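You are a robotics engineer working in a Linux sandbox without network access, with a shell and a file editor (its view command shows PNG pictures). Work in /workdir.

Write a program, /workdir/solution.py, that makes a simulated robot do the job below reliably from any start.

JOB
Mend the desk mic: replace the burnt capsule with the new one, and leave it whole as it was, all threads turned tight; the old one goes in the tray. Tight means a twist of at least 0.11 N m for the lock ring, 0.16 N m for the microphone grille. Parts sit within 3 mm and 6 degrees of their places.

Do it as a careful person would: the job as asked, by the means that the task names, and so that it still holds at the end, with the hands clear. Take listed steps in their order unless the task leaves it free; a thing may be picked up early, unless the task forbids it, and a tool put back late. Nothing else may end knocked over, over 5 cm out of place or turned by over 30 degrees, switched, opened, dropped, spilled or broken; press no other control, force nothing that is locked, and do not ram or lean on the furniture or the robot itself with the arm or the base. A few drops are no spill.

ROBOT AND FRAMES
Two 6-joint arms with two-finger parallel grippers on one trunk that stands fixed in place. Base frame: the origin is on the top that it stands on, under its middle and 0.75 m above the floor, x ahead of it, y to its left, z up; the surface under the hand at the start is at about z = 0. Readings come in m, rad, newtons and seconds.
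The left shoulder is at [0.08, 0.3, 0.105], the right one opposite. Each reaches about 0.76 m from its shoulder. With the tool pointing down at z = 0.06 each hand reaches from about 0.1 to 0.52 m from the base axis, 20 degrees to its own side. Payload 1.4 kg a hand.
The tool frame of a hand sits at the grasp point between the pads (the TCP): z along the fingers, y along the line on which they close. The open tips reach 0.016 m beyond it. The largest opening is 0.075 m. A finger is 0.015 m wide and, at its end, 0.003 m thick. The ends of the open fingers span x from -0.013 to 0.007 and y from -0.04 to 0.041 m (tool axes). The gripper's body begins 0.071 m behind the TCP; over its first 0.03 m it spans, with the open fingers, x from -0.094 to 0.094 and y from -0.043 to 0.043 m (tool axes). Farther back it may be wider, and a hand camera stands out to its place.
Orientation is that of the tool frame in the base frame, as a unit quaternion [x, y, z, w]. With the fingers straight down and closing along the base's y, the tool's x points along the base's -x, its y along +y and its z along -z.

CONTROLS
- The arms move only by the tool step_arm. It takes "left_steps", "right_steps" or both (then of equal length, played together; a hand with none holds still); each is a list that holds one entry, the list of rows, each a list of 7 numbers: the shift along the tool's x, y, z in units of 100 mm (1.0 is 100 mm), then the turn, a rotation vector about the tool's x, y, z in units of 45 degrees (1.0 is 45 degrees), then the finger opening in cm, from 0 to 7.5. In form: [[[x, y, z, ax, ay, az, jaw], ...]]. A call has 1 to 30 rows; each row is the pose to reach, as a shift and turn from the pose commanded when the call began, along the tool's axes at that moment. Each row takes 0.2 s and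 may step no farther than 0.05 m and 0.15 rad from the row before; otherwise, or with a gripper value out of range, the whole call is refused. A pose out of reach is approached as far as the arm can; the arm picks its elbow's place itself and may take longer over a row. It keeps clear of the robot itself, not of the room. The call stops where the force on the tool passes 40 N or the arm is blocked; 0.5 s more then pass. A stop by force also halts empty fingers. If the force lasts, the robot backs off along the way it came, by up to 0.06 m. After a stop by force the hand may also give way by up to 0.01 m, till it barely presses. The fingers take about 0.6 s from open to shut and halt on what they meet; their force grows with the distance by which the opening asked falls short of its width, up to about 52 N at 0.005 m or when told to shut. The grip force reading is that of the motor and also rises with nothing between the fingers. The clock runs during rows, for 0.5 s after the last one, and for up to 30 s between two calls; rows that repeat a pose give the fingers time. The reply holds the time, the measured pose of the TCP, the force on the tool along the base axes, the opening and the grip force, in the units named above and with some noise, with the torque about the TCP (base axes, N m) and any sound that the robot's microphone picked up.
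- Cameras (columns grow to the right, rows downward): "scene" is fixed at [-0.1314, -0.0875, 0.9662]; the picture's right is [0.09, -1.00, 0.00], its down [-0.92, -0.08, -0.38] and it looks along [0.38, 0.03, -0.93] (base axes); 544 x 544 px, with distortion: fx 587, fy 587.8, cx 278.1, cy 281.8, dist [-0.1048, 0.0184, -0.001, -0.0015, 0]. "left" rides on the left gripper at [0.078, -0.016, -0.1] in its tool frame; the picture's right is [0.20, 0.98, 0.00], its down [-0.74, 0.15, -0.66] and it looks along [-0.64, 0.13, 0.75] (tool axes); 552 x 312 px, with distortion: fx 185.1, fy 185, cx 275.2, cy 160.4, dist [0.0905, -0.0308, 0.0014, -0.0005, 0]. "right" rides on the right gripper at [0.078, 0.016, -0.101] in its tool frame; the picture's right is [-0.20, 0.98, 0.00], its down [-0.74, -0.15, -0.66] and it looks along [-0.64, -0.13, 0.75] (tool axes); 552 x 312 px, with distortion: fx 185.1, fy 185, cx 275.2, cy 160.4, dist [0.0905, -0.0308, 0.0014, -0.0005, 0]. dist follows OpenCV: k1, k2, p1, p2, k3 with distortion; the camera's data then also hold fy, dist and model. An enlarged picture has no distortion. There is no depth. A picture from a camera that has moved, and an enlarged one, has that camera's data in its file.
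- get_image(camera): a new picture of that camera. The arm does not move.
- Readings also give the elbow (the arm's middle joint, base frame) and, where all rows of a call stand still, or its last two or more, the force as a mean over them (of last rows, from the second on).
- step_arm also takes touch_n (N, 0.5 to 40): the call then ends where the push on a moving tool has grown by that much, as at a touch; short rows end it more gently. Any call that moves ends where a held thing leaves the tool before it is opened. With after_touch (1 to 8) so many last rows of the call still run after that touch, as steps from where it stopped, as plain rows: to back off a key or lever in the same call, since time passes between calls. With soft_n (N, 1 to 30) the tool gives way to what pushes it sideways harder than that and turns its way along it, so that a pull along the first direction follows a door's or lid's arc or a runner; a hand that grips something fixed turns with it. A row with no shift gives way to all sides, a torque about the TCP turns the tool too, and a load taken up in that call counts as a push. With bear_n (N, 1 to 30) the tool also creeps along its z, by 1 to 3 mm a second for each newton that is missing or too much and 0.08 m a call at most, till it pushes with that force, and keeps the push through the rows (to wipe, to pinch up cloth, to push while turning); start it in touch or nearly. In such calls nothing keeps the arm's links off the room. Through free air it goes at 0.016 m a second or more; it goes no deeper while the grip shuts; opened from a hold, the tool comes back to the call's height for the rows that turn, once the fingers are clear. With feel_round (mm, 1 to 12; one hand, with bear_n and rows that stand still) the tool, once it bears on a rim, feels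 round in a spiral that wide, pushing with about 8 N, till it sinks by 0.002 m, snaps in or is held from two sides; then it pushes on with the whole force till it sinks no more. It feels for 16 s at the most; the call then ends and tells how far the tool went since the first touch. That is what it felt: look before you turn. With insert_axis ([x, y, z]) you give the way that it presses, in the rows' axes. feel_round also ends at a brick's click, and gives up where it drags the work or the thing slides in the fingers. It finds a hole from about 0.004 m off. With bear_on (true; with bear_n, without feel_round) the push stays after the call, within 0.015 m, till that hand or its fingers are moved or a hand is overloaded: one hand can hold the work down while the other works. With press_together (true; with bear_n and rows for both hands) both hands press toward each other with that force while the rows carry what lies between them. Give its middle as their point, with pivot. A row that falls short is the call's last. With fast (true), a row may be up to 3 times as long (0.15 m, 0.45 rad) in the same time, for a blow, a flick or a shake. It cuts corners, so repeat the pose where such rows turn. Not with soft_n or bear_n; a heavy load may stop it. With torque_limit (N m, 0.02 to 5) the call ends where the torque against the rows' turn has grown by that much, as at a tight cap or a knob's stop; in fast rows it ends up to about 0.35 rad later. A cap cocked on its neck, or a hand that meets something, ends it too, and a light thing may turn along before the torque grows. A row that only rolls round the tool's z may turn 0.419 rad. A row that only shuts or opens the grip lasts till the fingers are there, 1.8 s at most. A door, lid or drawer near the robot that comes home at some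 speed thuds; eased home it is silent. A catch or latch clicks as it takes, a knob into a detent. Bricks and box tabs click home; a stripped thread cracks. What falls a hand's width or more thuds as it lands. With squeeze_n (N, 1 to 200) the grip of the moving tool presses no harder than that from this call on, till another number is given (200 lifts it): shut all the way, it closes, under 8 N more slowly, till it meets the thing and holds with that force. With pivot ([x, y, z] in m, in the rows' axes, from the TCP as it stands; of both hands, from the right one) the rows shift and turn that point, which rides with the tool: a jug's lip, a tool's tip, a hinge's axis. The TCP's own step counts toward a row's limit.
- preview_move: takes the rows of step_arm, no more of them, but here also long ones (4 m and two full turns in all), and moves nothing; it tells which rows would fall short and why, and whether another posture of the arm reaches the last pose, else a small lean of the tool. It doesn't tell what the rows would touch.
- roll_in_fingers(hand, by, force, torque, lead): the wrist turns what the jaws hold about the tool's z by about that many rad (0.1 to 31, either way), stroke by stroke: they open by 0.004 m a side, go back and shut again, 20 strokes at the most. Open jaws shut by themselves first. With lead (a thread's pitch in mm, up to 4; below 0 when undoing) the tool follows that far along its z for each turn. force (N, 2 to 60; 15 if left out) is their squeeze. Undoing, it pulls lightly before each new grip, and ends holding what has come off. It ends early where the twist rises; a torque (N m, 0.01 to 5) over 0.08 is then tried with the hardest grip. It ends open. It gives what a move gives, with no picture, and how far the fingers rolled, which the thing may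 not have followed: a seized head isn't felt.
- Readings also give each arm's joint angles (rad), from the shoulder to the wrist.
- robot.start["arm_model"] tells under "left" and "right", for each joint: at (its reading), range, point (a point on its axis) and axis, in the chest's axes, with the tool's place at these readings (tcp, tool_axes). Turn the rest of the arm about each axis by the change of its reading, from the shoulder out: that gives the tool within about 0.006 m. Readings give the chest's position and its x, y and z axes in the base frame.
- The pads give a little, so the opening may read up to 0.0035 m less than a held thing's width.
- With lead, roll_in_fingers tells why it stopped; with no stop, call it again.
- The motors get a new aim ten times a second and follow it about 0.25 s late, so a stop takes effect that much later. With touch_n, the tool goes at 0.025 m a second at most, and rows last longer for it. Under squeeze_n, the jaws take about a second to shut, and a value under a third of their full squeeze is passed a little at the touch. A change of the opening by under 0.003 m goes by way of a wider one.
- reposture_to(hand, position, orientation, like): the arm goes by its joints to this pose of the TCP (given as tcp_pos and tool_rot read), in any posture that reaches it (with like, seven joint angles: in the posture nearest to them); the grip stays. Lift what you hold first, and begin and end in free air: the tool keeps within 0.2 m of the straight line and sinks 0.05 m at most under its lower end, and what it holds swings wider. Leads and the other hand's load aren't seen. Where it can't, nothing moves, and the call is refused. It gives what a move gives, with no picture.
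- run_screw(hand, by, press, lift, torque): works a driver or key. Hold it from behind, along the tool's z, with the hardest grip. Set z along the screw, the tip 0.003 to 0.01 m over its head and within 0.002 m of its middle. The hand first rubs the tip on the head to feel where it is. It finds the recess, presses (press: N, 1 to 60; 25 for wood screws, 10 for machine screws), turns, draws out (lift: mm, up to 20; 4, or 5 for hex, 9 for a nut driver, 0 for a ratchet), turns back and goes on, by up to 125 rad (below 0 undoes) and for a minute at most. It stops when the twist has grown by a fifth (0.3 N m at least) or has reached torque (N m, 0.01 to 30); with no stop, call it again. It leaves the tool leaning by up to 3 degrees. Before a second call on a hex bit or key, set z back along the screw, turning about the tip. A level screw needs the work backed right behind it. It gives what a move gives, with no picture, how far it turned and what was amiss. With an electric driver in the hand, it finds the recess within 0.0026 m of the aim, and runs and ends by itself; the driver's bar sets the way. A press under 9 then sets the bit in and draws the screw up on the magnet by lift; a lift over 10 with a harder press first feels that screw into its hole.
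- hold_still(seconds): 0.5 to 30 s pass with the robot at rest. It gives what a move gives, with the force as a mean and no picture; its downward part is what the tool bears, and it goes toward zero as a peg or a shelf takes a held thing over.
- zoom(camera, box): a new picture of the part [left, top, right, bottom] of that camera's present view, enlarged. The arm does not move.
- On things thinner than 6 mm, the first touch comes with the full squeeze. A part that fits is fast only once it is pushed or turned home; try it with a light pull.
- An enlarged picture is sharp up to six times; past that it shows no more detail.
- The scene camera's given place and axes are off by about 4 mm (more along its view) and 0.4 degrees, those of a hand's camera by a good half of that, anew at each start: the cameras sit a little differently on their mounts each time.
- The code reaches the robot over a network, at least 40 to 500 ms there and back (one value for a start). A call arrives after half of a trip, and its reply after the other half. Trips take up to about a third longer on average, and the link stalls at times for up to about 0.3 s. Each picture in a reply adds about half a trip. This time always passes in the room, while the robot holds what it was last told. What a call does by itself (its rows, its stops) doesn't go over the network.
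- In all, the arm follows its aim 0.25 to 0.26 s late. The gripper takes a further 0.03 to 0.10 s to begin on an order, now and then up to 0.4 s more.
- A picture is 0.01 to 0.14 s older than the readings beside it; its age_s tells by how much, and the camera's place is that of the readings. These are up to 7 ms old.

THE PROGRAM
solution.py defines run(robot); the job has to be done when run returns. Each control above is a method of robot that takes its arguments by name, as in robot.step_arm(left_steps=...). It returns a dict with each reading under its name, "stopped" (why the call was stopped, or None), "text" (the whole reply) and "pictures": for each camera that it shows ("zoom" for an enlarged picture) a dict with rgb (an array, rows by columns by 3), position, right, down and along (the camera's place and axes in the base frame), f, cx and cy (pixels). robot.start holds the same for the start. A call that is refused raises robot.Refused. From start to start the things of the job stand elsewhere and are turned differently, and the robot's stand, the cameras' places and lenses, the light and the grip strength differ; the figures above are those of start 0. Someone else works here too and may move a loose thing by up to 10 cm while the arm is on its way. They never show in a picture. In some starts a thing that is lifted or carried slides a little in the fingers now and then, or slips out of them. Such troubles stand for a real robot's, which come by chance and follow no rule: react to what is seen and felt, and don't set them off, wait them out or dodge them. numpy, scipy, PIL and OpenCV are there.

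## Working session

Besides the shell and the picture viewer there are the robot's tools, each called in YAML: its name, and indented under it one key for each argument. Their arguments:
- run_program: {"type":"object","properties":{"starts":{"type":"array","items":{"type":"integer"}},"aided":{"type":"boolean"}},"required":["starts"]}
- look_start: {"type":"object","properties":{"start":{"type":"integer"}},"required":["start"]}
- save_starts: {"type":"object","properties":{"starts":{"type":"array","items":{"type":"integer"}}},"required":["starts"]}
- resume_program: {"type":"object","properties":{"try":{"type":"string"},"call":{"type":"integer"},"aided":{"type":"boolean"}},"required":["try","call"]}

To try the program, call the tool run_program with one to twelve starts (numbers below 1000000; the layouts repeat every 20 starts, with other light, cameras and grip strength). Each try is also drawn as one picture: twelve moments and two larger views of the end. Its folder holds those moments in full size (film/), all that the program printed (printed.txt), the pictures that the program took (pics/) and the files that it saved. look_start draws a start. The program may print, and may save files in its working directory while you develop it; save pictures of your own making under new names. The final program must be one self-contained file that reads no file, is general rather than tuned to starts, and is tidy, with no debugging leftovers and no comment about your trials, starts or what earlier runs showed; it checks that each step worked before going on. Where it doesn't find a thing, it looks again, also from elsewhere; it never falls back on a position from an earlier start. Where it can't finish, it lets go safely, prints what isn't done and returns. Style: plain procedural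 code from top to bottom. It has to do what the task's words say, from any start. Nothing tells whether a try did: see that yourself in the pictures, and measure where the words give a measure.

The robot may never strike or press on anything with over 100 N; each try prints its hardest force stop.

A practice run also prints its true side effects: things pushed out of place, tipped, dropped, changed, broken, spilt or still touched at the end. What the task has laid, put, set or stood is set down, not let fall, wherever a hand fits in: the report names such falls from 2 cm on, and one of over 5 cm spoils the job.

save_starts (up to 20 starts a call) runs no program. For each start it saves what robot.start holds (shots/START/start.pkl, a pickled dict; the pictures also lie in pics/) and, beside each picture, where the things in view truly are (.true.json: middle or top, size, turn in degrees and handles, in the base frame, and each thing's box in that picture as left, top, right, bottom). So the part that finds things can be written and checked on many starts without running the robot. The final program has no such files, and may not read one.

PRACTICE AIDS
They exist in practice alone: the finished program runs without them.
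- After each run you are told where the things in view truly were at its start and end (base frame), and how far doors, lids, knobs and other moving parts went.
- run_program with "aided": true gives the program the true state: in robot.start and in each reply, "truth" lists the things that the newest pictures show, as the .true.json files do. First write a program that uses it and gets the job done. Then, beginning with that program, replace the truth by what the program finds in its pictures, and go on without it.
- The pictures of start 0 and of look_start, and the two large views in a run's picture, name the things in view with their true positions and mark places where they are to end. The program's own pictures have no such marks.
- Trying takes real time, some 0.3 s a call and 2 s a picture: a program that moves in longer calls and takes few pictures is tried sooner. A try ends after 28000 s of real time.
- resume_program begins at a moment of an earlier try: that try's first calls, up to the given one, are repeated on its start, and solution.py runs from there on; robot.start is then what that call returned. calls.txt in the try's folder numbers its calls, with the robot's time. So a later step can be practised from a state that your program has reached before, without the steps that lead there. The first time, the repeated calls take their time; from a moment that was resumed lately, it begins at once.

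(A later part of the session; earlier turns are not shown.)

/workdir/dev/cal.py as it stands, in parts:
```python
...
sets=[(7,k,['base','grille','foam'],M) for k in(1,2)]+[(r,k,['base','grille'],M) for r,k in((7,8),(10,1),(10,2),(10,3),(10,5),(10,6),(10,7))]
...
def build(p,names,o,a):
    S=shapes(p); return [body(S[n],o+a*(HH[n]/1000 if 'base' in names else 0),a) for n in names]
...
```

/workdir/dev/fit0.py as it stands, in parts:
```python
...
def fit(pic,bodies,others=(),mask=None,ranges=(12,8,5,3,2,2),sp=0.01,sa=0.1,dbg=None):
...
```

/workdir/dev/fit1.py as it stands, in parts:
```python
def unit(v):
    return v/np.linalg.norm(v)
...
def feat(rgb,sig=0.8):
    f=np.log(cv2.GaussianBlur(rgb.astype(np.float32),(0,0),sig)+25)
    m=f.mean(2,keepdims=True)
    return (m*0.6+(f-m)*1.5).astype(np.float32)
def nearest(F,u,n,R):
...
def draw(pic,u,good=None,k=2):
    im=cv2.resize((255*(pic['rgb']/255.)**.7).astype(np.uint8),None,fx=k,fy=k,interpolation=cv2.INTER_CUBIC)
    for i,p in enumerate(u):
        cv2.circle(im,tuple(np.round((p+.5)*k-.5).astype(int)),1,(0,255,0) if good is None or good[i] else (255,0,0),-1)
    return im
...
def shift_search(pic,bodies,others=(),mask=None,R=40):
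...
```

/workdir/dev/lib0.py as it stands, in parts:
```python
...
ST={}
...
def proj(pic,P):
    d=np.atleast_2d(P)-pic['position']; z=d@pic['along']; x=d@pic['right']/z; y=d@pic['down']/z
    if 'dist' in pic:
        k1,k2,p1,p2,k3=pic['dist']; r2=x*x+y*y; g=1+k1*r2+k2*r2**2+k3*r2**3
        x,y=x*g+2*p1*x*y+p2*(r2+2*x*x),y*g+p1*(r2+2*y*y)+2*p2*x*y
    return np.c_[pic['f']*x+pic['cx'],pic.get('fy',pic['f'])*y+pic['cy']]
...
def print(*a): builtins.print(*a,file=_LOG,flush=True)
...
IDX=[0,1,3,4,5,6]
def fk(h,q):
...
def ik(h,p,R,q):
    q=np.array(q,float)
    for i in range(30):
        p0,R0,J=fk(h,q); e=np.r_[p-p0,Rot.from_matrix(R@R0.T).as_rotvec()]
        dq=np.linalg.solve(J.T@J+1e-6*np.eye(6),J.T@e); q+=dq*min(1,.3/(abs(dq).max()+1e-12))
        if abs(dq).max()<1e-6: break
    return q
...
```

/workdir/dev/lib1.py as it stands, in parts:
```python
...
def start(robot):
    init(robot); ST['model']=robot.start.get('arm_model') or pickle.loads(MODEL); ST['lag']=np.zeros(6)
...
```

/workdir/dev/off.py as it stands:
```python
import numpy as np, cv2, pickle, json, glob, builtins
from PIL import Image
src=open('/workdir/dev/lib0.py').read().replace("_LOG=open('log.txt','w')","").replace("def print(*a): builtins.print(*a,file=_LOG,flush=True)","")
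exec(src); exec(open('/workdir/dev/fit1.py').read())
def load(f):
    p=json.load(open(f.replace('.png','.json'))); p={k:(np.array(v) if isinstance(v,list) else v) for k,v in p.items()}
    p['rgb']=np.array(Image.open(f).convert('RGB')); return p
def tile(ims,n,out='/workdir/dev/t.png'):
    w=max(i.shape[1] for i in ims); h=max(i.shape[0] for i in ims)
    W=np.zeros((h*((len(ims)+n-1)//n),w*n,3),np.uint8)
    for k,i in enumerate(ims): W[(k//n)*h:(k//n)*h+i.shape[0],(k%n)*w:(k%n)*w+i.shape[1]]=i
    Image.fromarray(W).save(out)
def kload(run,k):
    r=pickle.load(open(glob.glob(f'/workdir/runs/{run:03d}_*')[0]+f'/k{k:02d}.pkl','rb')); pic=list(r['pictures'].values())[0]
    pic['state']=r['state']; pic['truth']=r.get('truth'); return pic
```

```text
truly, at the start (base frame, m): capsule middle [0.194, -0.191, 0.023], turned -75.0 degrees; foam windscreen middle [0.231, -0.085, 0.123], turned -90.0 degrees; scrap tray top [0.231, 0.177, 0.01], turned -90.0 degrees; caps lock key middle [0.403, 0.265, 0.026], slid to -0.0 (shut 0.0, open 0.004); tab key middle [0.421, 0.27, 0.027], slid to -0.0 (shut 0.0, open 0.004); left shift key middle [0.385, 0.258, 0.026], slid to -0.0 (shut 0.0, open 0.004); tilde key middle [0.44, 0.277, 0.028], slid to -0.0 (shut 0.0, open 0.004); left control key middle [0.365, 0.265, 0.025], slid to -0.0 (shut 0.0, open 0.004); q key middle [0.424, 0.246, 0.027], slid to -0.0 (shut 0.0, open 0.004); one key middle [0.442, 0.258, 0.028], slid to -0.0 (shut 0.0, open 0.004); a key middle [0.406, 0.239, 0.026], slid to -0.0 (shut 0.0, open 0.004); escape key middle [0.463, 0.28, 0.029], slid to -0.0 (shut 0.0, open 0.004); system key middle [0.367, 0.241, 0.025], slid to -0.0 (shut 0.0, open 0.004); small speaker middle [0.383, 0.312, 0.008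], turned -104.0 degrees; red wire middle [0.363, 0.312, 0.012]; z key middle [0.388, 0.227, 0.025], slid to -0.0 (shut 0.0, open 0.004)
truly, at the end (base frame, m): capsule middle [0.194, -0.191, 0.023], turned -75.0 degrees; foam windscreen middle [0.231, -0.085, 0.123], turned -90.0 degrees; scrap tray top [0.231, 0.177, 0.01], turned -90.0 degrees; desk mic middle [0.231, -0.085, 0.051], turned -90.0 degrees; plush toy middle [0.281, 0.578, 0.021]; jack plug middle [0.26, 0.442, 0.005], turned -91.0 degrees; patch cable middle [0.307, 0.503, 0.003]; cream project board middle [0.251, -0.085, 0.003], turned -90.0 degrees; mute box middle [0.251, 0.674, 0.014], turned -74.0 degrees; jack plug middle [0.39, 0.503, 0.005], turned -25.0 degrees; wire connector middle [0.391, 0.548, 0.002], turned -95.0 degrees; desk mic leaflet middle [0.433, -0.197, 0.115], turned -90.0 degrees; right control key middle [0.396, 0.006, 0.025], slid to -0.0 (shut 0.0, open 0.004); microphone cable middle [0.391, 0.598, 0.005]; menu key middle [0.394, 0.029, 0.025], slid to -0.0 (shut 0.0, open 0.004); mute box lead middle [0.343, 0.717, 0.066]
truly, parts that move: caps lock key slides from 0 (shut) to 4 (open) mm: -0 at the start, -0 to -0 on the way, -0 at the end; tab key slides from 0 (shut) to 4 (open) mm: -0 at the start, -0 to -0 on the way, -0 at the end; left shift key slides from 0 (shut) to 4 (open) mm: -0 at the start, -0 to -0 on the way, -0 at the end; tilde key slides from 0 (shut) to 4 (open) mm: -0 at the start, -0 to -0 on the way, -0 at the end; left control key slides from 0 (shut) to 4 (open) mm: -0 at the start, -0 to -0 on the way, -0 at the end; q key slides from 0 (shut) to 4 (open) mm: -0 at the start, -0 to -0 on the way, -0 at the end; one key slides from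 0 (shut) to 4 (open) mm: -0 at the start, -0 to -0 on the way, -0 at the end; a key slides from 0 (shut) to 4 (open) mm: -0 at the start, -0 to -0 on the way, -0 at the end
Traceback (most recent call last):
  File "solution.py", line 331, in run
    move([t[0]-.01,t[1]-.03,.17],down(60)); show(H,'tray'); said(ST['r']); r=call('get_image',camera='right'); keep(r); truth(r)
    ~~~~^^^^^^^^^^^^^^^^^^^^^^^^^^^^^^^^^^
  File "solution.py", line 248, in move
    r=jrows(H,c0,qs+[qs[-1]]*hold,**k)
  File "solution.py", line 109, in jrows
    r=call('step_arm',**{h+'_steps':[rows]},**k); q0=q
  File "solution.py", line 14, in call
    r=getattr(ST['robot'],name)(**k)
Refused: row 8 steps farther than a row can; nothing moved

start 8: the program ran to its end; ended at 20 s after 15 calls; force stops 0; side effects: none; picture: runs/015_start8/film.png
truly, at the start (base frame, m): capsule middle [0.192, -0.413, 0.023], turned -21.0 degrees; foam windscreen middle [0.231, -0.185, 0.123], turned -90.0 degrees; microphone grille middle [0.231, -0.185, 0.111], turned -90.0 degrees; scrap tray top [0.231, 0.077, 0.01], turned -90.0 degrees; barrel plug middle [0.447, 0.322, 0.005], turned -80.0 degrees; desk mic leaflet middle [0.433, -0.297, 0.115], turned -90.0 degrees; speaker lead middle [0.425, 0.235, 0.002]; wooden plug middle [0.415, 0.225, 0.003], turned -90.0 degrees; small speaker middle [0.383, 0.212, 0.008], turned -104.0 degrees; red wire middle [0.363, 0.212, 0.012]; adapter cord middle [0.475, 0.253, 0.01]; tilde key middle [0.44, 0.177, 0.028], slid to -0.0 (shut 0.0, open 0.004); tab key middle [0.421, 0.17, 0.027], slid to -0.0 (shut 0.0, open 0.004); desk mic middle [0.231, -0.185, 0.051], turned -90.0 degrees; caps lock key middle [0.403, 0.165,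 0.026], slid to -0.0 (shut 0.0, open 0.004); escape key middle [0.463, 0.18, 0.029], slid to -0.0 (shut 0.0, open 0.004)
truly, at the end (base frame, m): capsule middle [0.192, -0.413, 0.023], turned -21.0 degrees; foam windscreen middle [0.231, -0.185, 0.123], turned -90.0 degrees; scrap tray top [0.231, 0.077, 0.01], turned -90.0 degrees; tray middle [0.231, 0.077, 0.016], turned -90.0 degrees; mute button middle [0.246, 0.565, 0.031], slid to -0.0 (shut 0.0, open 0.003); left alt key middle [0.37, 0.118, 0.025], slid to -0.0 (shut 0.0, open 0.004); mute box middle [0.251, 0.574, 0.014], turned -74.0 degrees; plush toy middle [0.281, 0.478, 0.021]; system key middle [0.367, 0.141, 0.025], slid to -0.0 (shut 0.0, open 0.004); space key middle [0.379, 0.047, 0.025], slid to -0.0 (shut 0.0, open 0.004); left control key middle [0.365, 0.165, 0.025], slid to -0.0 (shut 0.0, open 0.004); c key middle [0.393, 0.09, 0.025], slid to -0.0 (shut 0.0, open 0.004); x key middle [0.391, 0.108, 0.025], slid to -0.0 (shut 0.0, open 0.004); v key middle [0.395, 0.071, 0.025], slid to -0.0 (shut 0.0, open 0.004); z key middle [0.388, 0.127, 0.025], slid to -0.0 (shut 0.0, open 0.004); b key middle [0.398, 0.052, 0.025], slid to -0.0 (shut 0.0, open 0.004)
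truly, parts that move: tilde key slides from 0 (shut) to 4 (open) mm: -0 at the start, -0 to -0 on the way, -0 at the end; tab key slides from 0 (shut) to 4 (open) mm: -0 at the start, -0 to -0 on the way, -0 at the end; caps lock key slides from 0 (shut) to 4 (open) mm: -0 at the start, -0 to -0 on the way, -0 at the end; escape key slides from 0 (shut) to 4 (open) mm: -0 at the start, -0 to -0 on the way, -0 at the end; left control key slides from 0 (shut) to 4 (open) mm: -0 at the start, -0 to -0 on the way, -0 at the end; right control key slides from 0 (shut) to 4 (open) mm: -0 at the start, -0 to -0 on the way, -0 at the end; left alt key slides from 0 (shut) to 4 (open) mm: -0 at the start, -0 to -0 on the way, -0 at the end; space key slides from 0 (shut) to 4 (open) mm: -0 at the start, -0 to -0 on the way, -0 at the end

start 9: the program ran to its end; ended at 21 s after 15 calls; force stops 0; side effects: none; picture: runs/015_start9/film.png
truly, at the start (base frame, m): capsule middle [0.22, -0.362, 0.023], turned -75.0 degrees; foam windscreen middle [0.231, -0.185, 0.123], turned -90.0 degrees; microphone grille middle [0.231, -0.185, 0.111], turned -90.0 degrees; scrap tray top [0.231, 0.077, 0.01], turned -90.0 degrees; barrel plug middle [0.447, 0.322, 0.005], turned -80.0 degrees; desk mic leaflet middle [0.433, -0.297, 0.115], turned -90.0 degrees; speaker lead middle [0.425, 0.235, 0.002]; wooden plug middle [0.415, 0.225, 0.003], turned -90.0 degrees; small speaker middle [0.383, 0.212, 0.008], turned -104.0 degrees; red wire middle [0.363, 0.212, 0.012]; adapter cord middle [0.475, 0.253, 0.01]; tilde key middle [0.44, 0.177, 0.028], slid to -0.0 (shut 0.0, open 0.004); tab key middle [0.421, 0.17, 0.027], slid to -0.0 (shut 0.0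, open 0.004); caps lock key middle [0.403, 0.165, 0.026], slid to -0.0 (shut 0.0, open 0.004); desk mic middle [0.231, -0.185, 0.051], turned -90.0 degrees; jack plug middle [0.39, 0.403, 0.005], turned -25.0 degrees
truly, at the end (base frame, m): capsule middle [0.22, -0.362, 0.023], turned -75.0 degrees; foam windscreen middle [0.231, -0.185, 0.123], turned -90.0 degrees; microphone grille middle [0.231, -0.185, 0.111], turned -90.0 degrees; scrap tray top [0.231, 0.077, 0.01], turned -90.0 degrees; tray middle [0.231, 0.077, 0.016], turned -90.0 degrees; mute button middle [0.246, 0.565, 0.031], slid to -0.0 (shut 0.0, open 0.003); space key middle [0.379, 0.047, 0.025], slid to -0.0 (shut 0.0, open 0.004); left alt key middle [0.37, 0.118, 0.025], slid to -0.0 (shut 0.0, open 0.004); mute box middle [0.251, 0.574, 0.014], turned -74.0 degrees; plush toy middle [0.281, 0.478, 0.021]; system key middle [0.367, 0.141, 0.025], slid to -0.0 (shut 0.0, open 0.004); c key middle [0.393, 0.09, 0.025], slid to -0.0 (shut 0.0, open 0.004); v key middle [0.395, 0.071, 0.025], slid to -0.0 (shut 0.0, open 0.004); x key middle [0.391, 0.108, 0.025], slid to -0.0 (shut 0.0, open 0.004); left control key middle [0.365, 0.165, 0.025], slid to -0.0 (shut 0.0, open 0.004); b key middle [0.398, 0.052, 0.025], slid to -0.0 (shut 0.0, open 0.004)
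truly, parts that move: tilde key slides from 0 (shut) to 4 (open) mm: -0 at the start, -0 to -0 on the way, -0 at the end; tab key slides from 0 (shut) to 4 (open) mm: -0 at the start, -0 to -0 on the way, -0 at the end; caps lock key slides from 0 (shut) to 4 (open) mm: -0 at the start, -0 to -0 on the way, -0 at the end; left control key slides from 0 (shut) to 4 (open) mm: -0 at the start, -0 to -0 on the way, -0 at the end; right control key slides from 0 (shut) to 4 (open) mm: -0 at the start, -0 to -0 on the way, -0 at the end; space key slides from 0 (shut) to 4 (open) mm: -0 at the start, -0 to -0 on the way, -0 at the end; left alt key slides from 0 (shut) to 4 (open) mm: -0 at the start, -0 to -0 on the way, -0 at the end; system key slides from 0 (shut) to 4 (open) mm: -0 at the start, -0 to -0 on the way, -0 at the end

start 11: the program ran to its end; ended at 22 s after 15 calls; force stops 0; side effects: none; picture: runs/015_start11/film.png
truly, at the start (base frame, m): capsule middle [0.189, -0.385, 0.023], turned -135.0 degrees; foam windscreen middle [0.231, -0.185, 0.123], turned -90.0 degrees; microphone grille middle [0.231, -0.185, 0.111], turned -90.0 degrees; scrap tray top [0.231, 0.077, 0.01], turned -90.0 degrees; desk mic leaflet middle [0.433, -0.297, 0.115], turned -90.0 degrees; barrel plug middle [0.447, 0.322, 0.005], turned -80.0 degrees; speaker lead middle [0.425, 0.235, 0.002]; wooden plug middle [0.415, 0.225, 0.003], turned -90.0 degrees; small speaker middle [0.383, 0.212, 0.008], turned -104.0 degrees; red wire middle [0.363, 0.212, 0.012]; adapter cord middle [0.475, 0.253, 0.01]; tilde key middle [0.44, 0.177, 0.028], slid to -0.0 (shut 0.0, open 0.004); tab key middle [0.421, 0.17, 0.027], slid to -0.0 (shut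 0.0, open 0.004); desk mic middle [0.231, -0.185, 0.051], turned -90.0 degrees; jack plug middle [0.39, 0.403, 0.005], turned -25.0 degrees; caps lock key middle [0.403, 0.165, 0.026], slid to -0.0 (shut 0.0, open 0.004)
truly, at the end (base frame, m): capsule middle [0.189, -0.385, 0.023], turned -135.0 degrees; foam windscreen middle [0.231, -0.185, 0.123], turned -90.0 degrees; microphone grille middle [0.231, -0.185, 0.111], turned -90.0 degrees; scrap tray top [0.231, 0.077, 0.01], turned -90.0 degrees; tray middle [0.231, 0.077, 0.016], turned -90.0 degrees; mute button middle [0.246, 0.565, 0.031], slid to -0.0 (shut 0.0, open 0.003); left alt key middle [0.37, 0.118, 0.025], slid to -0.0 (shut 0.0, open 0.004); space key middle [0.379, 0.047, 0.025], slid to -0.0 (shut 0.0, open 0.004); system key middle [0.367, 0.141, 0.025], slid to -0.0 (shut 0.0, open 0.004); mute box middle [0.251, 0.574, 0.014], turned -74.0 degrees; plush toy middle [0.281, 0.478, 0.021]; left control key middle [0.365, 0.165, 0.025], slid to -0.0 (shut 0.0, open 0.004); c key middle [0.393, 0.09, 0.025], slid to -0.0 (shut 0.0, open 0.004); x key middle [0.391, 0.108, 0.025], slid to -0.0 (shut 0.0, open 0.004); v key middle [0.395, 0.071, 0.025], slid to -0.0 (shut 0.0, open 0.004); z key middle [0.388, 0.127, 0.025], slid to -0.0 (shut 0.0, open 0.004)
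truly, parts that move: tilde key slides from 0 (shut) to 4 (open) mm: -0 at the start, -0 to -0 on the way, -0 at the end; tab key slides from 0 (shut) to 4 (open) mm: -0 at the start, -0 to -0 on the way, -0 at the end; caps lock key slides from 0 (shut) to 4 (open) mm: -0 at the start, -0 to -0 on the way, -0 at the end; left control key slides from 0 (shut) to 4 (open) mm: -0 at the start, -0 to -0 on the way, -0 at the end; mute button slides from 0 (shut) to 3 (open) mm: -0 at the start, -0 to -0 on the way, -0 at the end; right control key slides from 0 (shut) to 4 (open) mm: -0 at the start, -0 to -0 on the way, -0 at the end; space key slides from 0 (shut) to 4 (open) mm: -0 at the start, -0 to -0 on the way, -0 at the end; left alt key slides from 0 (shut) to 4 (open) mm: -0 at the start, -0 to -0 on the way, -0 at the end

start 18: the program crashed; ended at 17 s after 11 calls; force stops 0; side effects: none; picture: runs/015_start18/film.png
truly, at the start (base frame, m): capsule middle [0.278, -0.308, 0.023], turned 120.0 degrees; foam windscreen middle [0.231, -0.085, 0.123], turned -90.0 degrees; microphone grille middle [0.231, -0.085, 0.111], turned -90.0 degrees; caps lock key middle [0.403, 0.265, 0.026], slid to -0.0 (shut 0.0, open 0.004); tab key middle [0.421, 0.27, 0.027], slid to -0.0 (shut 0.0, open 0.004); left shift key middle [0.385, 0.258, 0.026], slid to -0.0 (shut 0.0, open 0.004); tilde key middle [0.44, 0.277, 0.028], slid to -0.0 (shut 0.0, open 0.004); left control key middle [0.365, 0.265, 0.025], slid to -0.0 (shut 0.0, open 0.004); q key middle [0.424, 0.246, 0.027], slid to -0.0 (shut 0.0, open 0.004); one key middle [0.442, 0.258, 0.028], slid to -0.0 (shut 0.0, open 0.004); a key middle [0.406, 0.239, 0.026], slid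 to -0.0 (shut 0.0, open 0.004); escape key middle [0.463, 0.28, 0.029], slid to -0.0 (shut 0.0, open 0.004); system key middle [0.367, 0.241, 0.025], slid to -0.0 (shut 0.0, open 0.004); small speaker middle [0.383, 0.312, 0.008], turned -104.0 degrees; red wire middle [0.363, 0.312, 0.012]; z key middle [0.388, 0.227, 0.025], slid to -0.0 (shut 0.0, open 0.004)
truly, at the end (base frame, m): capsule middle [0.278, -0.308, 0.023], turned 120.0 degrees; foam windscreen middle [0.231, -0.085, 0.123], turned -90.0 degrees; microphone grille middle [0.231, -0.085, 0.111], turned -90.0 degrees; scrap tray top [0.231, 0.177, 0.01], turned -90.0 degrees; desk mic middle [0.231, -0.085, 0.051], turned -90.0 degrees; plush toy middle [0.281, 0.578, 0.021]; jack plug middle [0.26, 0.442, 0.005], turned -91.0 degrees; patch cable middle [0.307, 0.503, 0.003]; cream project board middle [0.251, -0.085, 0.003], turned -90.0 degrees; mute box middle [0.251, 0.674, 0.014], turned -74.0 degrees; jack plug middle [0.39, 0.503, 0.005], turned -25.0 degrees; microphone cable middle [0.391, 0.598, 0.005]; right control key middle [0.396, 0.006, 0.025], slid to -0.0 (shut 0.0, open 0.004); desk mic leaflet middle [0.433, -0.197, 0.115], turned -90.0 degrees; menu key middle [0.394, 0.029, 0.025], slid to -0.0 (shut 0.0, open 0.004); mute box lead middle [0.343, 0.717, 0.066]
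truly, parts that move: caps lock key slides from 0 (shut) to 4 (open) mm: -0 at the start, -0 to -0 on the way, -0 at the end; tab key slides from 0 (shut) to 4 (open) mm: -0 at the start, -0 to -0 on the way, -0 at the end; left shift key slides from 0 (shut) to 4 (open) mm: -0 at the start, -0 to -0 on the way, -0 at the end; tilde key slides from 0 (shut) to 4 (open) mm: -0 at the start, -0 to -0 on the way, -0 at the end; left control key slides from 0 (shut) to 4 (open) mm: -0 at the start, -0 to -0 on the way, -0 at the end; q key slides from 0 (shut) to 4 (open) mm: -0 at the start, -0 to -0 on the way, -0 at the end; one key slides from 0 (shut) to 4 (open) mm: -0 at the start, -0 to -0 on the way, -0 at the end; a key slides from 0 (shut) to 4 (open) mm: -0 at the start, -0 to -0 on the way, -0 at the end
Traceback (most recent call last):
  File "solution.py", line 331, in run
    move([t[0]-.01,t[1]-.03,.17],down(60)); show(H,'tray'); said(ST['r']); r=call('get_image',camera='right'); keep(r); truth(r)
    ~~~~^^^^^^^^^^^^^^^^^^^^^^^^^^^^^^^^^^
  File "solution.py", line 248, in move
    r=jrows(H,c0,qs+[qs[-1]]*hold,**k)
  File "solution.py", line 109, in jrows
    r=call('step_arm',**{h+'_steps':[rows]},**k); q0=q
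  File "solution.py", line 14, in call
    r=getattr(ST['robot'],name)(**k)
Refused: row 8 steps farther than a row can; nothing moved

start 19: the program ran to its end; ended at 19 s after 15 calls; force stops 0; side effects: none; picture: runs/015_start19/film.png
truly, at the start (base frame, m): capsule middle [0.203, -0.218, 0.023], turned 103.0 degrees; foam windscreen middle [0.231, -0.135, 0.123], turned -90.0 degrees; microphone grille middle [0.231, -0.135, 0.111], turned -90.0 degrees; scrap tray top [0.231, 0.127, 0.01], turned -90.0 degrees; small speaker middle [0.383, 0.262, 0.008], turned -104.0 degrees; red wire middle [0.363, 0.262, 0.012]; wooden plug middle [0.415, 0.275, 0.003], turned -90.0 degrees; tab key middle [0.421, 0.22, 0.027], slid to -0.0 (shut 0.0, open 0.004); tilde key middle [0.44, 0.227, 0.028], slid to -0.0 (shut 0.0, open 0.004); caps lock key middle [0.403, 0.215, 0.026], slid to -0.0 (shut 0.0, open 0.004); speaker lead middle [0.425, 0.285, 0.002]; left control key middle [0.365, 0.215, 0.025], slid to -0.0 (shut 0.0, open 0.004); left shift key middle [0.385, 0.208, 0.026], slid to -0.0 (shut 0.0, open 0.004); escape key middle [0.463, 0.23, 0.029], slid to -0.0 (shut 0.0, open 0.004); one key middle [0.442, 0.208, 0.028], slid to -0.0 (shut 0.0, open 0.004); desk mic leaflet middle [0.433, -0.247, 0.115], turned -90.0 degrees
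truly, at the end (base frame, m): foam windscreen middle [0.231, -0.135, 0.123], turned -90.0 degrees; scrap tray top [0.231, 0.127, 0.01], turned -90.0 degrees; tray middle [0.231, 0.127, 0.016], turned -90.0 degrees; space key middle [0.379, 0.097, 0.025], slid to -0.0 (shut 0.0, open 0.004); plush toy middle [0.281, 0.528, 0.021]; left alt key middle [0.37, 0.168, 0.025], slid to -0.0 (shut 0.0, open 0.004); system key middle [0.367, 0.191, 0.025], slid to -0.0 (shut 0.0, open 0.004); mute button middle [0.246, 0.615, 0.031], slid to -0.0 (shut 0.0, open 0.003); v key middle [0.395, 0.121, 0.025], slid to -0.0 (shut 0.0, open 0.004); c key middle [0.393, 0.14, 0.025], slid to -0.0 (shut 0.0, open 0.004); b key middle [0.398, 0.102, 0.025], slid to -0.0 (shut 0.0, open 0.004); x key middle [0.391, 0.158, 0.025], slid to -0.0 (shut 0.0, open 0.004); left control key middle [0.365, 0.215, 0.025], slid to -0.0 (shut 0.0, open 0.004); n key middle [0.4, 0.083, 0.025], slid to -0.0 (shut 0.0, open 0.004); z key middle [0.388, 0.177, 0.025], slid to -0.0 (shut 0.0, open 0.004); right alt key middle [0.388, 0.026, 0.025], slid to -0.0 (shut 0.0, open 0.004)
truly, parts that move: tab key slides from 0 (shut) to 4 (open) mm: -0 at the start, -0 to -0 on the way, -0 at the end; tilde key slides from 0 (shut) to 4 (open) mm: -0 at the start, -0 to -0 on the way, -0 at the end; caps lock key slides from 0 (shut) to 4 (open) mm: -0 at the start, -0 to -0 on the way, -0 at the end; left control key slides from 0 (shut) to 4 (open) mm: -0 at the start, -0 to -0 on the way, -0 at the end; left shift key slides from 0 (shut) to 4 (open) mm: -0 at the start, -0 to -0 on the way, -0 at the end; escape key slides from 0 (shut) to 4 (open) mm: -0 at the start, -0 to -0 on the way, -0 at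 the end; one key slides from 0 (shut) to 4 (open) mm: -0 at the start, -0 to -0 on the way, -0 at the end; system key slides from 0 (shut) to 4 (open) mm: -0 at the start, -0 to -0 on the way, -0 at the end
```

```bash
cd /workdir; cat > dev/calf.py <<'EOF'
exec(open('/workdir/dev/off.py').read())
def kl(d,k):
    r=pickle.load(open(f'{d}/k{k:02d}.pkl','rb')); pic=list(r['pictures'].values())[0]; s=r['state']
    p,R=np.array(s['right_tcp_pos']),Rot.from_quat(s['right_tool_rot']).as_matrix()
    pic=dict(pic); pic['position']=R.T@(pic['position']-p)
    for k in('right','down','along'): pic[k]=R.T@pic[k]
    pic['w']=s['right_width']; return pic
cam=np.array([78,13.6,-101.])
def lift(y,z,x): return cam+(np.array([7,y,z])-cam)*(78-x)/71
V=np.array([lift(*v) for v in[(-62,-44,11),(-46.7,-11,9),(-41.8,16.5,7),(-39.3,16.5,7),(-32,1,-5),(-21,-50,-28),(62,-50,11),(45.6,-11,9),(40.7,16.5,7),(38,16.3,7),(34.7,1,-5),(30,-50,-28)]])/1000
SEG=[(i,i+1) for i in(0,1,2,3,4,6,7,8,9,10)]
def pts(V):
    A=[];T=[]
    for i,j in SEG:
        L=np.linalg.norm(V[j]-V[i]); n=max(2,int(L/.0012))
        for t in (np.arange(n)+.5)/n:
            a=np.zeros(len(V)); a[i]=1-t; a[j]=t; A.append(a); T.append(unit(V[j]-V[i]))
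    return np.array(A),np.array(T)
dirs=sorted(glob.glob('runs/015_*')); pics=[kl(d,k) for d in dirs for k in(1,3)]; Fs=[feat(p['rgb']) for p in pics]
off=np.zeros((len(pics),3)); nv=len(V)*2
for it,R in enumerate((20,16,12,8,5,4,3,3,2,2,2)):
    A,T=pts(V); P=A@V; N=nv+3*len(pics); AA=np.zeros((N,N)); bb=np.zeros(N); ims=[]; q=[]
    for i,pic in enumerate(pics):
        Q=P-off[i]; u=proj(pic,Q); t=proj(pic,Q+T*1e-4)-u; t/=np.linalg.norm(t,axis=1)[:,None]; n=np.c_[t[:,1],-t[:,0]]
        d,w0=nearest(Fs[i],u,n,R); w0=w0*((u>3)&(u<[548,311])).all(1)
        D=np.stack([((proj(pic,Q+e*1e-5)-u)*n).sum(1)/1e-5 for e in np.eye(3)],1)
        J=np.zeros((len(P),N)); J[:,0:nv:2]=A*D[:,1:2]; J[:,1:nv:2]=A*D[:,2:3]; J[:,nv+3*i:nv+3*i+3]=-D
        w=w0/(1+(d/(R/2))**2)**2/8; AA+=J.T@(J*w[:,None]); bb+=J.T@(w*d); good=(abs(d)<1.2)&(w0>.15); q.append(good.mean())
        ims.append(draw(pic,u,good,k=1))
    AA[:nv,:nv]+=np.eye(nv)/(.002 if it>2 else 1e-5)**2; AA[nv:,nv:]+=np.eye(N-nv)/.003**2; bb[nv:]-=off.ravel()/.003**2
    x=np.linalg.solve(AA,bb); V[:,1:]+=x[:nv].reshape(-1,2); off+=x[nv:].reshape(-1,3)
m=off.mean(0); V-=m; off-=m
for i,d in enumerate(dirs): print(d[9:],(off[2*i]*1000).round(1),(off[2*i+1]*1000).round(1),np.round(q[2*i:2*i+2],2),pics[2*i]['w'],pics[2*i]['position']*1000)
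print(m,off.std(0)); print((V*1000).round(1).tolist())
tile([ims[i] for i in(0,1,4,5,10,11)],3)
EOF
python3 dev/calf.py
```

```text
start0 [ 0.9  0.1 -0.1] [ 1.6 -0.5 -0.2] [0.72 0.87] 0.075 [ 78.4672  17.1881 -99.9424]
start1 [-0.2  0.7  1. ] [-0.2 -0.5  1.1] [0.9  0.88] 0.0749 [ 78.8755  15.0618 -99.9436]
start11 [-0.7  1.5 -0.8] [-1.2  1.8 -1.3] [0.88 0.78] 0.0749 [  77.3631   15.6378 -100.0549]
start18 [ 4.   1.5 -2. ] [ 4.3  2.3 -2.4] [0.92 0.9 ] 0.0749 [  77.4779   16.6015 -100.1113]
start19 [-1.2 -0.7  1.3] [ 1.3 -0.2 -2.7] [0.47 0.86] 0.075 [ 77.0389  16.8523 -99.6846]
start2 [-2.5 -3.4  1.6] [-1.9 -3.7  1.7] [0.87 0.86] 0.0749 [ 78.9052  16.8037 -99.7421]
start4 [ 1.7 -0.2  0.3] [1.5 0.9 0.9] [0.75 0.85] 0.0749 [ 76.6534  16.5125 -99.8271]
start5 [ 1.1  1.4 -4.3] [ 1.1 -0.1 -4.3] [0.93 0.92] 0.075 [ 79.0301  15.6418 -99.6051]
start6 [-0.2 -2.2  3.7] [-3.2 -2.5  9. ] [0.4  0.31] 0.075 [ 79.049   17.0814 -99.8046]
start7 [-0.   1.6 -1. ] [-0.1  0.6 -1.2] [0.88 0.92] 0.0751 [ 79.3638  15.9859 -99.6553]
start8 [ 0.1 -0.6 -0.6] [-0.7  0.  -0.8] [0.93 0.83] 0.0751 [  77.4622   15.3238 -100.1526]
start9 [-2.7  1.3  1.1] [-2.8  0.7 -0.1] [0.85 0.76] 0.075 [ 79.234   15.3499 -99.8841]
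[ 0.0001 -0.      0.0001] [0.0019 0.0016 0.0026]
[[10.9, -53.8, -48.7], [8.9, -42.4, -14.9], [6.9, -39.2, 14.3], [6.9, -36.1, 13.2], [-5.1, -36.5, 13.6], [-28.1, -34.7, -24.5], [10.9, 58.4, -53.8], [8.9, 44.2, -15.5], [6.9, 40.1, 14.5], [6.9, 37.4, 12.9], [-5.1, 37.1, 10.6], [-28.1, 37.2, -25.4]]
```

View /workdir/dev/t.png

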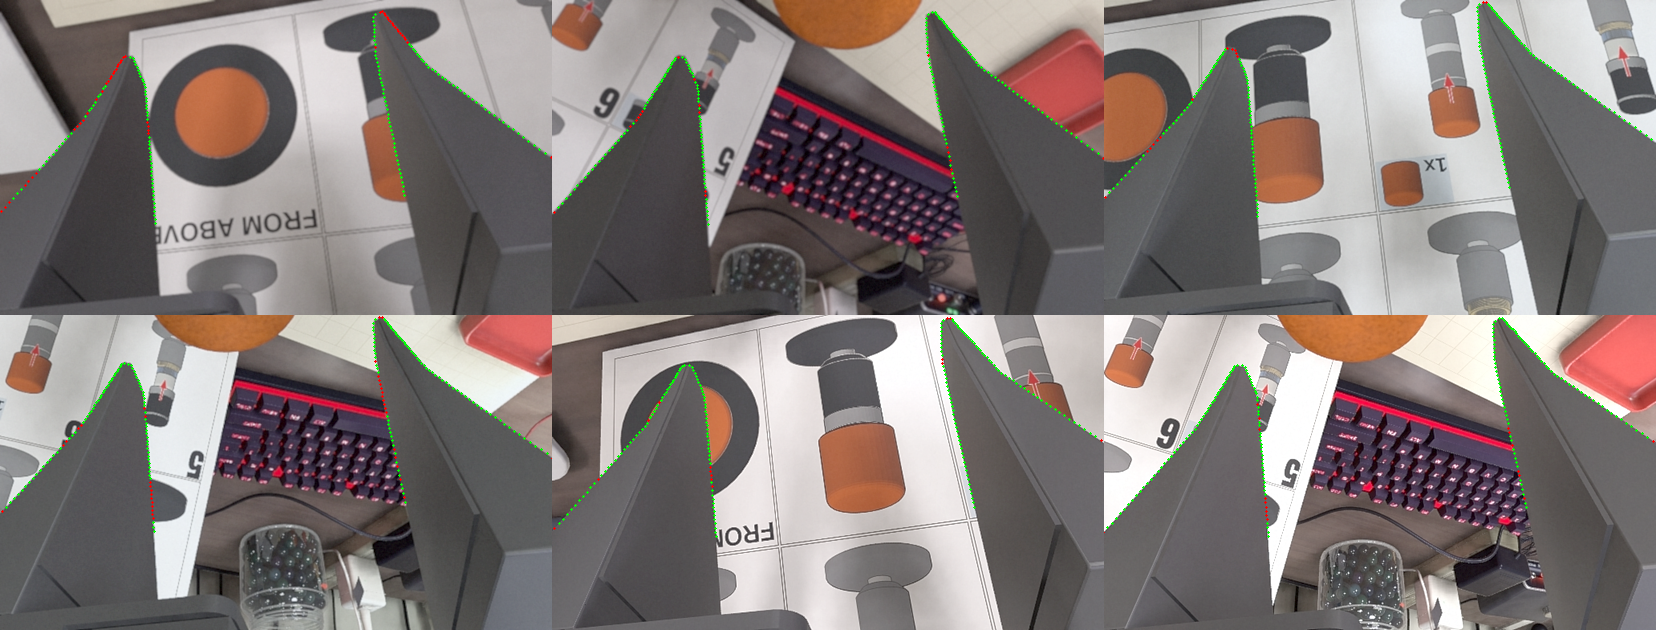

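```bash
cd /workdir; python3 - <<'EOF'
exec(open('/workdir/dev/off.py').read())
for d in sorted(glob.glob('runs/015_*'))[:3]+['runs/014_start10']:
  for k in range(1,8):
    try: r=pickle.load(open(f'{d}/k{k:02d}.pkl','rb'))
    except: continue
    pic=list(r['pictures'].values())[0]; s=r['state']
    p,R=np.array(s['right_tcp_pos']),Rot.from_quat(s['right_tool_rot']).as_matrix()
    print(d[5:],k,list(r['pictures']),(R.T@(pic['position']-p)*1000).round(1),R.T@pic['along'],R.T@pic['right'],s['time_s'],r.get('time_s'),pic.get('age_s'))
print([k for k in r],r['text']); print({k:v for k,v in pic.items() if k!='rgb'})
EOF
```

```text
015_start0 1 ['zoom'] [ 78.5  17.2 -99.9] [-0.6428 -0.1332  0.7544] [-0.2031  0.9791 -0.0003] 0.0 None 0.042
015_start0 2 ['right'] [ 77.6  17.4 -99.9] [-0.6435 -0.1318  0.7541] [-0.2016  0.9794 -0.0008] 8.7 None 0.047
015_start0 3 ['zoom'] [  77.8   17.5 -100. ] [-0.642  -0.1316  0.7554] [-0.2018  0.9794 -0.0009] 8.7 None 0.043
015_start0 4 ['right'] [ 78.3  17.4 -99.8] [-0.6435 -0.1322  0.7539] [-0.2022  0.9793 -0.0008] 11.7 None 0.043
015_start1 1 ['zoom'] [ 78.9  15.1 -99.9] [-0.6421 -0.1317  0.7552] [-0.2019  0.9794 -0.001 ] 0.0 None 0.022
015_start1 2 ['right'] [  79.2   16.2 -100. ] [-0.6432 -0.1313  0.7545] [-0.2025  0.9793 -0.0021] 8.5 None 0.027
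015_start1 3 ['zoom'] [  79.2   16.2 -100. ] [-0.6433 -0.1312  0.7544] [-0.2023  0.9793 -0.0022] 8.5 None 0.038
015_start1 4 ['right'] [ 79.2  15.7 -99.9] [-0.6427 -0.1323  0.7546] [-0.2024  0.9793 -0.0006] 10.8 None 0.021
015_start11 1 ['zoom'] [  77.4   15.6 -100.1] [-0.6422 -0.1338  0.7547] [-0.2049  0.9787 -0.0008] 0.0 None 0.042
015_start11 2 ['right'] [ 78.   15.3 -99.9] [-0.6419 -0.1337  0.755 ] [-0.2047  0.9789 -0.0006] 8.0 None 0.028
015_start11 3 ['zoom'] [ 78.   15.3 -99.9] [-0.6419 -0.1337  0.755 ] [-0.2047  0.9789 -0.0007] 8.0 None 0.029
015_start11 4 ['right'] [ 77.6  16.1 -99.7] [-0.6434 -0.135   0.7535] [-0.204   0.9789  0.0012] 11.9 None 0.029
015_start11 5 ['right'] [ 78.8  15.5 -99.4] [-0.6418 -0.1332  0.7552] [-0.2047  0.9788 -0.0013] 18.7 None 0.048
015_start11 6 ['right'] [  77.6   15.4 -100. ] [-0.6452 -0.1334  0.7523] [-0.2043  0.9789 -0.0015] 21.1 None 0.034
015_start11 7 ['scene'] [ -242.4   876.8 -1455.3] [ 0.2283 -0.5623  0.7948] [ 0.9312  0.3645 -0.0096] 21.1 None 0.031
014_start10 1 ['zoom'] [ 77.1  16.8 -99.8] [-0.6421 -0.134   0.7548] [-0.2013  0.9796  0.0024] 352.4 None 0.112
014_start10 2 ['zoom'] [ 77.3  16.5 -99.9] [-0.6426 -0.1345  0.7543] [-0.2021  0.9794  0.0025] 355.0 None 0.099
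014_start10 3 ['zoom'] [-652.6 -238.9 -629. ] [0.6696 0.2883 0.6844] [-0.3905  0.9206 -0.0057] 355.0 None 0.091
014_start10 4 ['zoom'] [ 78.9  16.7 -99.9] [-0.6439 -0.1324  0.7536] [-0.2012  0.9795  0.0002] 358.1 None 0.116
014_start10 5 ['zoom'] [ 78.9  16.7 -99.9] [-0.6439 -0.1324  0.7537] [-0.201   0.9795  0.0003] 358.1 None 0.11
014_start10 6 ['zoom'] [  78.8   16.3 -100.1] [-0.6435 -0.1317  0.7539] [-0.2041  0.979  -0.0033] 366.9 None 0.103
014_start10 7 ['zoom'] [  78.8   17.3 -100.1] [-0.6434 -0.1351  0.7534] [-0.2048  0.9788  0.0005] 371.0 None 0.115
['stopped', 'text', '2.20 times; it has an f, cx and cy of its own', 'truth', 'pictures', 'state'] 2.20 times; it has an f, cx and cy of its own
{'position': array([ 0.1625, -0.1305,  0.2335]), 'right': array([-0.5405,  0.8404, -0.0406]), 'down': array([0.6211, 0.4311, 0.6545]), 'along': array([ 0.5675,  0.3284, -0.755 ]), 'f': 406.9, 'cx': 274.9, 'cy': 288.3, 'age_s': 0.115}
```

```bash
cd /workdir; python3 - <<'EOF'
exec(open('/workdir/dev/off.py').read())
for n in (0,1,11,10,5,6):
    s=pickle.load(open(f'shots/{n}/start.pkl','rb'))
    for h in('right','left'):
        pic=s['pictures'][h]; p,R=np.array(s[h+'_tcp_pos']),Rot.from_quat(s[h+'_tool_rot']).as_matrix()
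        print(n,h,(R.T@(pic['position']-p)*1000).round(1),R.T@pic['along'],R.T@pic['right'],p,pic['position'])
for n in (0,1,11):
    r=pickle.load(open(f'runs/015_start{n}/k01.pkl','rb')); print(n,r['state']['right_tcp_pos'],r['pictures']['zoom']['position'])
ST['model']=pickle.load(open('shots/10/start.pkl','rb'))['arm_model']
for k in (1,2,4,6,7,8,9,16,17,19,20,21,23,24,25):
    pic=kload(14,k); s=pic['state']; p,R=np.array(s['right_tcp_pos']),Rot.from_quat(s['right_tool_rot']).as_matrix()
    pm,Rm,_=fk('right',np.array(s['right_joint angles'])[IDX])
    print(k,(R.T@(pic['position']-p)*1000).round(1),(Rm.T@(pic['position']-pm)*1000).round(1),((pm-p)*1000).round(1),s['right_width'])
EOF
```

```text
0 right [ 78.6  17.1 -99.9] [-0.6425 -0.1337  0.7546] [-0.2036  0.979   0.    ] [ 0.3091 -0.295   0.1234] [ 0.2308 -0.2788  0.2237]
0 left [  78.8  -16.  -100.4] [-0.644   0.1342  0.7531] [ 0.2035  0.9791 -0.0004] [0.3987 0.2943 0.1197] [0.3205 0.2796 0.2208]
1 right [ 78.9  15.  -99.9] [-0.6419 -0.1322  0.7553] [-0.2024  0.9793 -0.0007] [ 0.3077 -0.2952  0.1254] [ 0.2298 -0.2816  0.2263]
1 left [  77.9  -16.9 -100.5] [-0.6432  0.1338  0.7539] [ 0.2036  0.9791 -0.0001] [0.399  0.2941 0.1207] [0.3217 0.2783 0.2219]
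11 right [  77.4   15.5 -100.1] [-0.6422 -0.1344  0.7547] [-0.2055  0.9786 -0.0006] [ 0.3058 -0.2951  0.1276] [ 0.2298 -0.2796  0.2287]
11 left [  77.9  -16.2 -100.4] [-0.6437  0.1319  0.7538] [0.2009 0.9796 0.0003] [0.3951 0.2952 0.1228] [0.3195 0.2797 0.225 ]
10 right [  79.    16.1 -100. ] [-0.6444 -0.133   0.7531] [-0.2025  0.9793 -0.0004] [ 0.3067 -0.2963  0.1258] [ 0.2291 -0.2804  0.227 ]
10 left [  79.   -16.1 -100.4] [-0.6455  0.1319  0.7523] [0.2019 0.9794 0.0013] [0.3969 0.295  0.1212] [0.3194 0.2792 0.2228]
5 right [ 79.   15.5 -99.7] [-0.6425 -0.1335  0.7545] [-0.2037  0.979  -0.0003] [ 0.3082 -0.296   0.1253] [ 0.2298 -0.2811  0.2256]
5 left [  78.   -16.8 -100.5] [-0.642   0.1324  0.7553] [0.2025 0.9792 0.0005] [0.3967 0.2946 0.1202] [0.3199 0.2788 0.2218]
6 right [ 79.   17.  -99.8] [-0.6443 -0.1322  0.7532] [-0.1999  0.9798  0.001 ] [ 0.3052 -0.2961  0.1271] [ 0.2283 -0.2793  0.2286]
6 left [  79.   -16.2 -100.6] [-0.6427  0.1334  0.7544] [0.2034 0.9791 0.    ] [0.3978 0.2941 0.1272] [0.3199 0.2788 0.2288]
0 [0.3091, -0.295, 0.1234] [ 0.2309 -0.2787  0.2237]
1 [0.3077, -0.2952, 0.1254] [ 0.2298 -0.2815  0.2263]
11 [0.3058, -0.2951, 0.1276] [ 0.2298 -0.2795  0.2287]
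1 [ 77.1  16.8 -99.8] [ 77.   16.9 -99.2] [0.3 0.2 0.6] 0.0352
2 [ 77.3  16.5 -99.9] [ 76.8  16.6 -99.4] [ 0.5 -0.1  0.5] 0.0352
4 [ 78.9  16.7 -99.9] [ 78.8  17.  -99.8] [ 0.  -0.2  0.1] 0.0352
6 [  78.8   16.3 -100.1] [  79.    16.1 -100.4] [ 0.   0.  -0.4] 0.055
7 [  78.8   17.3 -100.1] [ 79.1  17.2 -99.8] [0.1 0.3 0.3] 0.055
8 [  78.8   17.3 -100.1] [ 79.1  17.2 -99.8] [0.1 0.3 0.3] 0.055
9 [  78.9   17.2 -100. ] [ 78.7  16.8 -99.7] [-0.3  0.3  0.5] 0.0256
16 [  78.4   16.8 -100. ] [  78.5   17.  -100. ] [ 0.1 -0.3 -0.1] 0.0445
17 [  78.5   16.7 -100. ] [  78.6   17.  -100. ] [ 0.1 -0.3 -0.1] 0.0445
19 [  79.4   16.6 -100.3] [ 79.2  16.1 -99.9] [-0.3  0.5  0.2] 0.0445
20 [  79.4   16.6 -100.3] [ 79.2  16.1 -99.9] [-0.3  0.5  0.2] 0.0445
21 [  78.2   17.1 -100. ] [ 78.4  17.2 -99.7] [0.2 0.2 0.4] 0.0445
23 [ 78.6  16.9 -99.3] [ 78.4  16.9 -99.4] [-0.2 -0.2 -0.2] 0.0445
24 [ 78.8  17.  -99.3] [ 78.7  16.9 -99.7] [-0.2  0.2 -0.3] 0.0256
25 [ 78.6  17.2 -99.6] [ 78.6  17.1 -99.7] [ 0.1 -0.  -0. ] 0.0256
```

```bash
cd /workdir; cat > dev/o4.py <<'EOF'
exec(open('/workdir/dev/cal.py').read().split("if __name__")[0])
from scipy.optimize import least_squares
p=pickle.load(open('dev/dims.pkl','rb'))|dict(cb=11.05,cbh=33,cp=11)
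st=pickle.load(open('shots/10/start.pkl','rb')); ST['model']=st['arm_model']
V=np.array([[10.9, -53.8, -48.7], [8.9, -42.4, -14.9], [6.9, -39.2, 14.3], [6.9, -36.1, 13.2], [-5.1, -36.5, 13.6], [-28.1, -34.7, -24.5], [10.9, 58.4, -53.8], [8.9, 44.2, -15.5], [6.9, 40.1, 14.5], [6.9, 37.4, 12.9], [-5.1, 37.1, 10.6], [-28.1, 37.2, -25.4]])
c=np.array([78.3,16.2,-100]); V=(c+(V-c)*1.018-[0,.3,0])/1000; print((V*1000).round(1).tolist())
SEG=[(i,i+1) for i in(0,1,2,3,4,6,7,8,9,10)]
P=np.vstack([V[i]+(V[j]-V[i])*((np.arange(n)+.5)/n)[:,None] for i,j in SEG for n in[max(2,int(np.linalg.norm(V[j]-V[i])/.0012))]])
T=np.vstack([np.tile(unit(V[j]-V[i]),(n,1)) for i,j in SEG for n in[max(2,int(np.linalg.norm(V[j]-V[i])/.0012))]])
s=st; R0=Rot.from_quat(s['right_tool_rot']).as_matrix(); AX={k:R0.T@s['pictures']['right'][k] for k in('right','down','along')}
def intool(pic,pos): return dict(pic,position=np.array(pos),**AX)
def mount(pic):
    pos=np.array([.0783,.0162,-.1]); F=feat(pic['rgb'])
    for R in(16,12,8,5,3,2,2):
        q=intool(pic,pos); u=proj(q,P); t=proj(q,P+T*1e-4)-u; t/=np.linalg.norm(t,axis=1)[:,None]; n=np.c_[t[:,1],-t[:,0]]
        d,w0=nearest(F,u,n,R); w0=w0*((u>3)&(u<[548,311])).all(1); J=-np.stack([((proj(q,P+e*1e-5)-u)*n).sum(1)/1e-5 for e in np.eye(3)],1)
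        w=w0/(1+(d/(R/2))**2)**2; pos+=np.linalg.solve(J.T@(J*w[:,None]),J.T@(w*d))
    return pos,((abs(d)<1.2)&(w0>.15)).mean()
ms=[mount(kload(r,k)) for r,k in((10,6),(10,7),(10,5),(10,2),(7,1),(7,8))]
for m in ms: print(m[0]*1000,m[1])
pos=np.median([m[0] for m in ms],0)
obs=[]
for r,k,names,o in sets[:17]:
    pic=kload(r,k); s=pic['state']; pt,R=np.array(s['right_tcp_pos']),Rot.from_quat(s['right_tool_rot']).as_matrix()
    B=shift_search(pic,build(p,names,o,A),R=50); B,q,rms=fit(pic,B,sa=.03)
    Rc=np.c_[pic['right'],pic['down'],pic['along']]; Rt=np.c_[AX['right'],AX['down'],AX['along']]@np.linalg.inv(Rc)
    ot=pos+Rt@(B[0]['o']+B[0]['a']*.1-pic['position']); at=Rt@B[0]['a']
    q=ik('right',pt,R,np.array(s['right_joint angles'])[IDX]); obs.append((q,ot,at,r,k))
def world(x,ob):
    pt,R,_=fk('right',ob[0]+np.r_[0,0,0,x[:3]]); return pt+R@ob[1],R@Rot.from_rotvec(x[3:6]).apply(ob[2])
def res(x): 
    W=[world(x,o) for o in obs[3:9]]; c=np.mean([w[0] for w in W],0)
    return np.r_[np.ravel([np.r_[(w[0]-c)/.0005,w[1][:2]/.003] for w in W]),x[3:6]/.004]
x=least_squares(res,np.zeros(6)).x; print(np.degrees(x))
for o in obs: print(o[3:],round(np.degrees(o[0][5])),(world(0*x,o)[0]*1000).round(1),(world(x,o)[0]*1000).round(1),world(x,o)[1][:2])
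EOF
python3 dev/o4.py
```

```text
[[9.7, -55.4, -47.8], [7.7, -43.8, -13.4], [5.6, -40.5, 16.4], [5.6, -37.3, 15.2], [-6.6, -37.7, 15.6], [-30.0, -35.9, -23.1], [9.7, 58.9, -53.0], [7.7, 44.4, -14.0], [5.6, 40.2, 16.6], [5.6, 37.5, 14.9], [-6.6, 37.2, 12.6], [-30.0, 37.3, -24.1]]
[ 76.1551  14.123  -97.7366] 0.9571428571428572
[ 76.1232  14.1333 -97.8049] 0.9904761904761905
[ 76.2036  14.0968 -97.7054] 0.9857142857142858
[ 76.1566  14.1669 -97.9288] 0.9333333333333333
[ 76.2475  14.0641 -98.1257] 0.9428571428571428
[ 76.2219  14.1083 -98.0537] 0.9666666666666667
[-0.9161 -1.9761  0.9037 -0.143  -0.017  -0.0006]
(7, 1) 7 [237.8 -88.6 103.7] [234.7 -80.4 103.9] [0.0079 0.0044]
(7, 2) 7 [237.3 -89.  104.3] [234.7 -81.4 104.2] [0.007  0.0065]
(7, 8) 9 [237.  -88.4 104.4] [233.9 -80.7 104.2] [0.0014 0.0014]
(10, 1) 1 [236.6 -87.1 104.9] [234.  -80.2 104.1] [0.0003 0.    ]
(10, 2) -44 [235.7 -85.4 106.5] [232.3 -79.4 104.8] [-0.0017 -0.0022]
(10, 3) -95 [235.8 -85.7 106.4] [232.4 -80.3 104.9] [ 0.0018 -0.001 ]
(10, 5) 1 [235.5 -87.5 105.4] [233.  -80.6 104.6] [0.0043 0.0027]
(10, 6) 47 [235.9 -88.2 103.4] [234.7 -80.7 104. ] [0.0003 0.0011]
(10, 7) 98 [233.5 -87.3 102.5] [233.  -80.1 104. ] [-0.0008  0.0009]
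(12, 5) 7 [236.3 -89.1 104.4] [233.2 -80.8 104. ] [0.0074 0.0084]
(13, 1) 6 [236.3 -89.8 105.4] [233.5 -82.2 104.7] [0.0088 0.0098]
(13, 6) 7 [238.1 -90.3 104.8] [234.9 -82.1 104.2] [0.001 0.   ]
(13, 8) 6 [236.3 -88.6 105.1] [233.7 -81.4 104.4] [0.0036 0.0005]
(14, 7) 6 [236.7 -89.4 104.9] [233.8 -81.3 104.3] [-0.     -0.0009]
(14, 8) 6 [236.5 -89.3 105.2] [233.6 -81.3 104.5] [-0.0031 -0.0026]
(14, 16) 6 [236.3 -88.9 105.1] [233.5 -81.2 104.4] [ 0.0006 -0.0016]
(14, 17) 6 [236.1 -88.8 105.3] [233.3 -81.2 104.6] [-0.0029 -0.0037]
```

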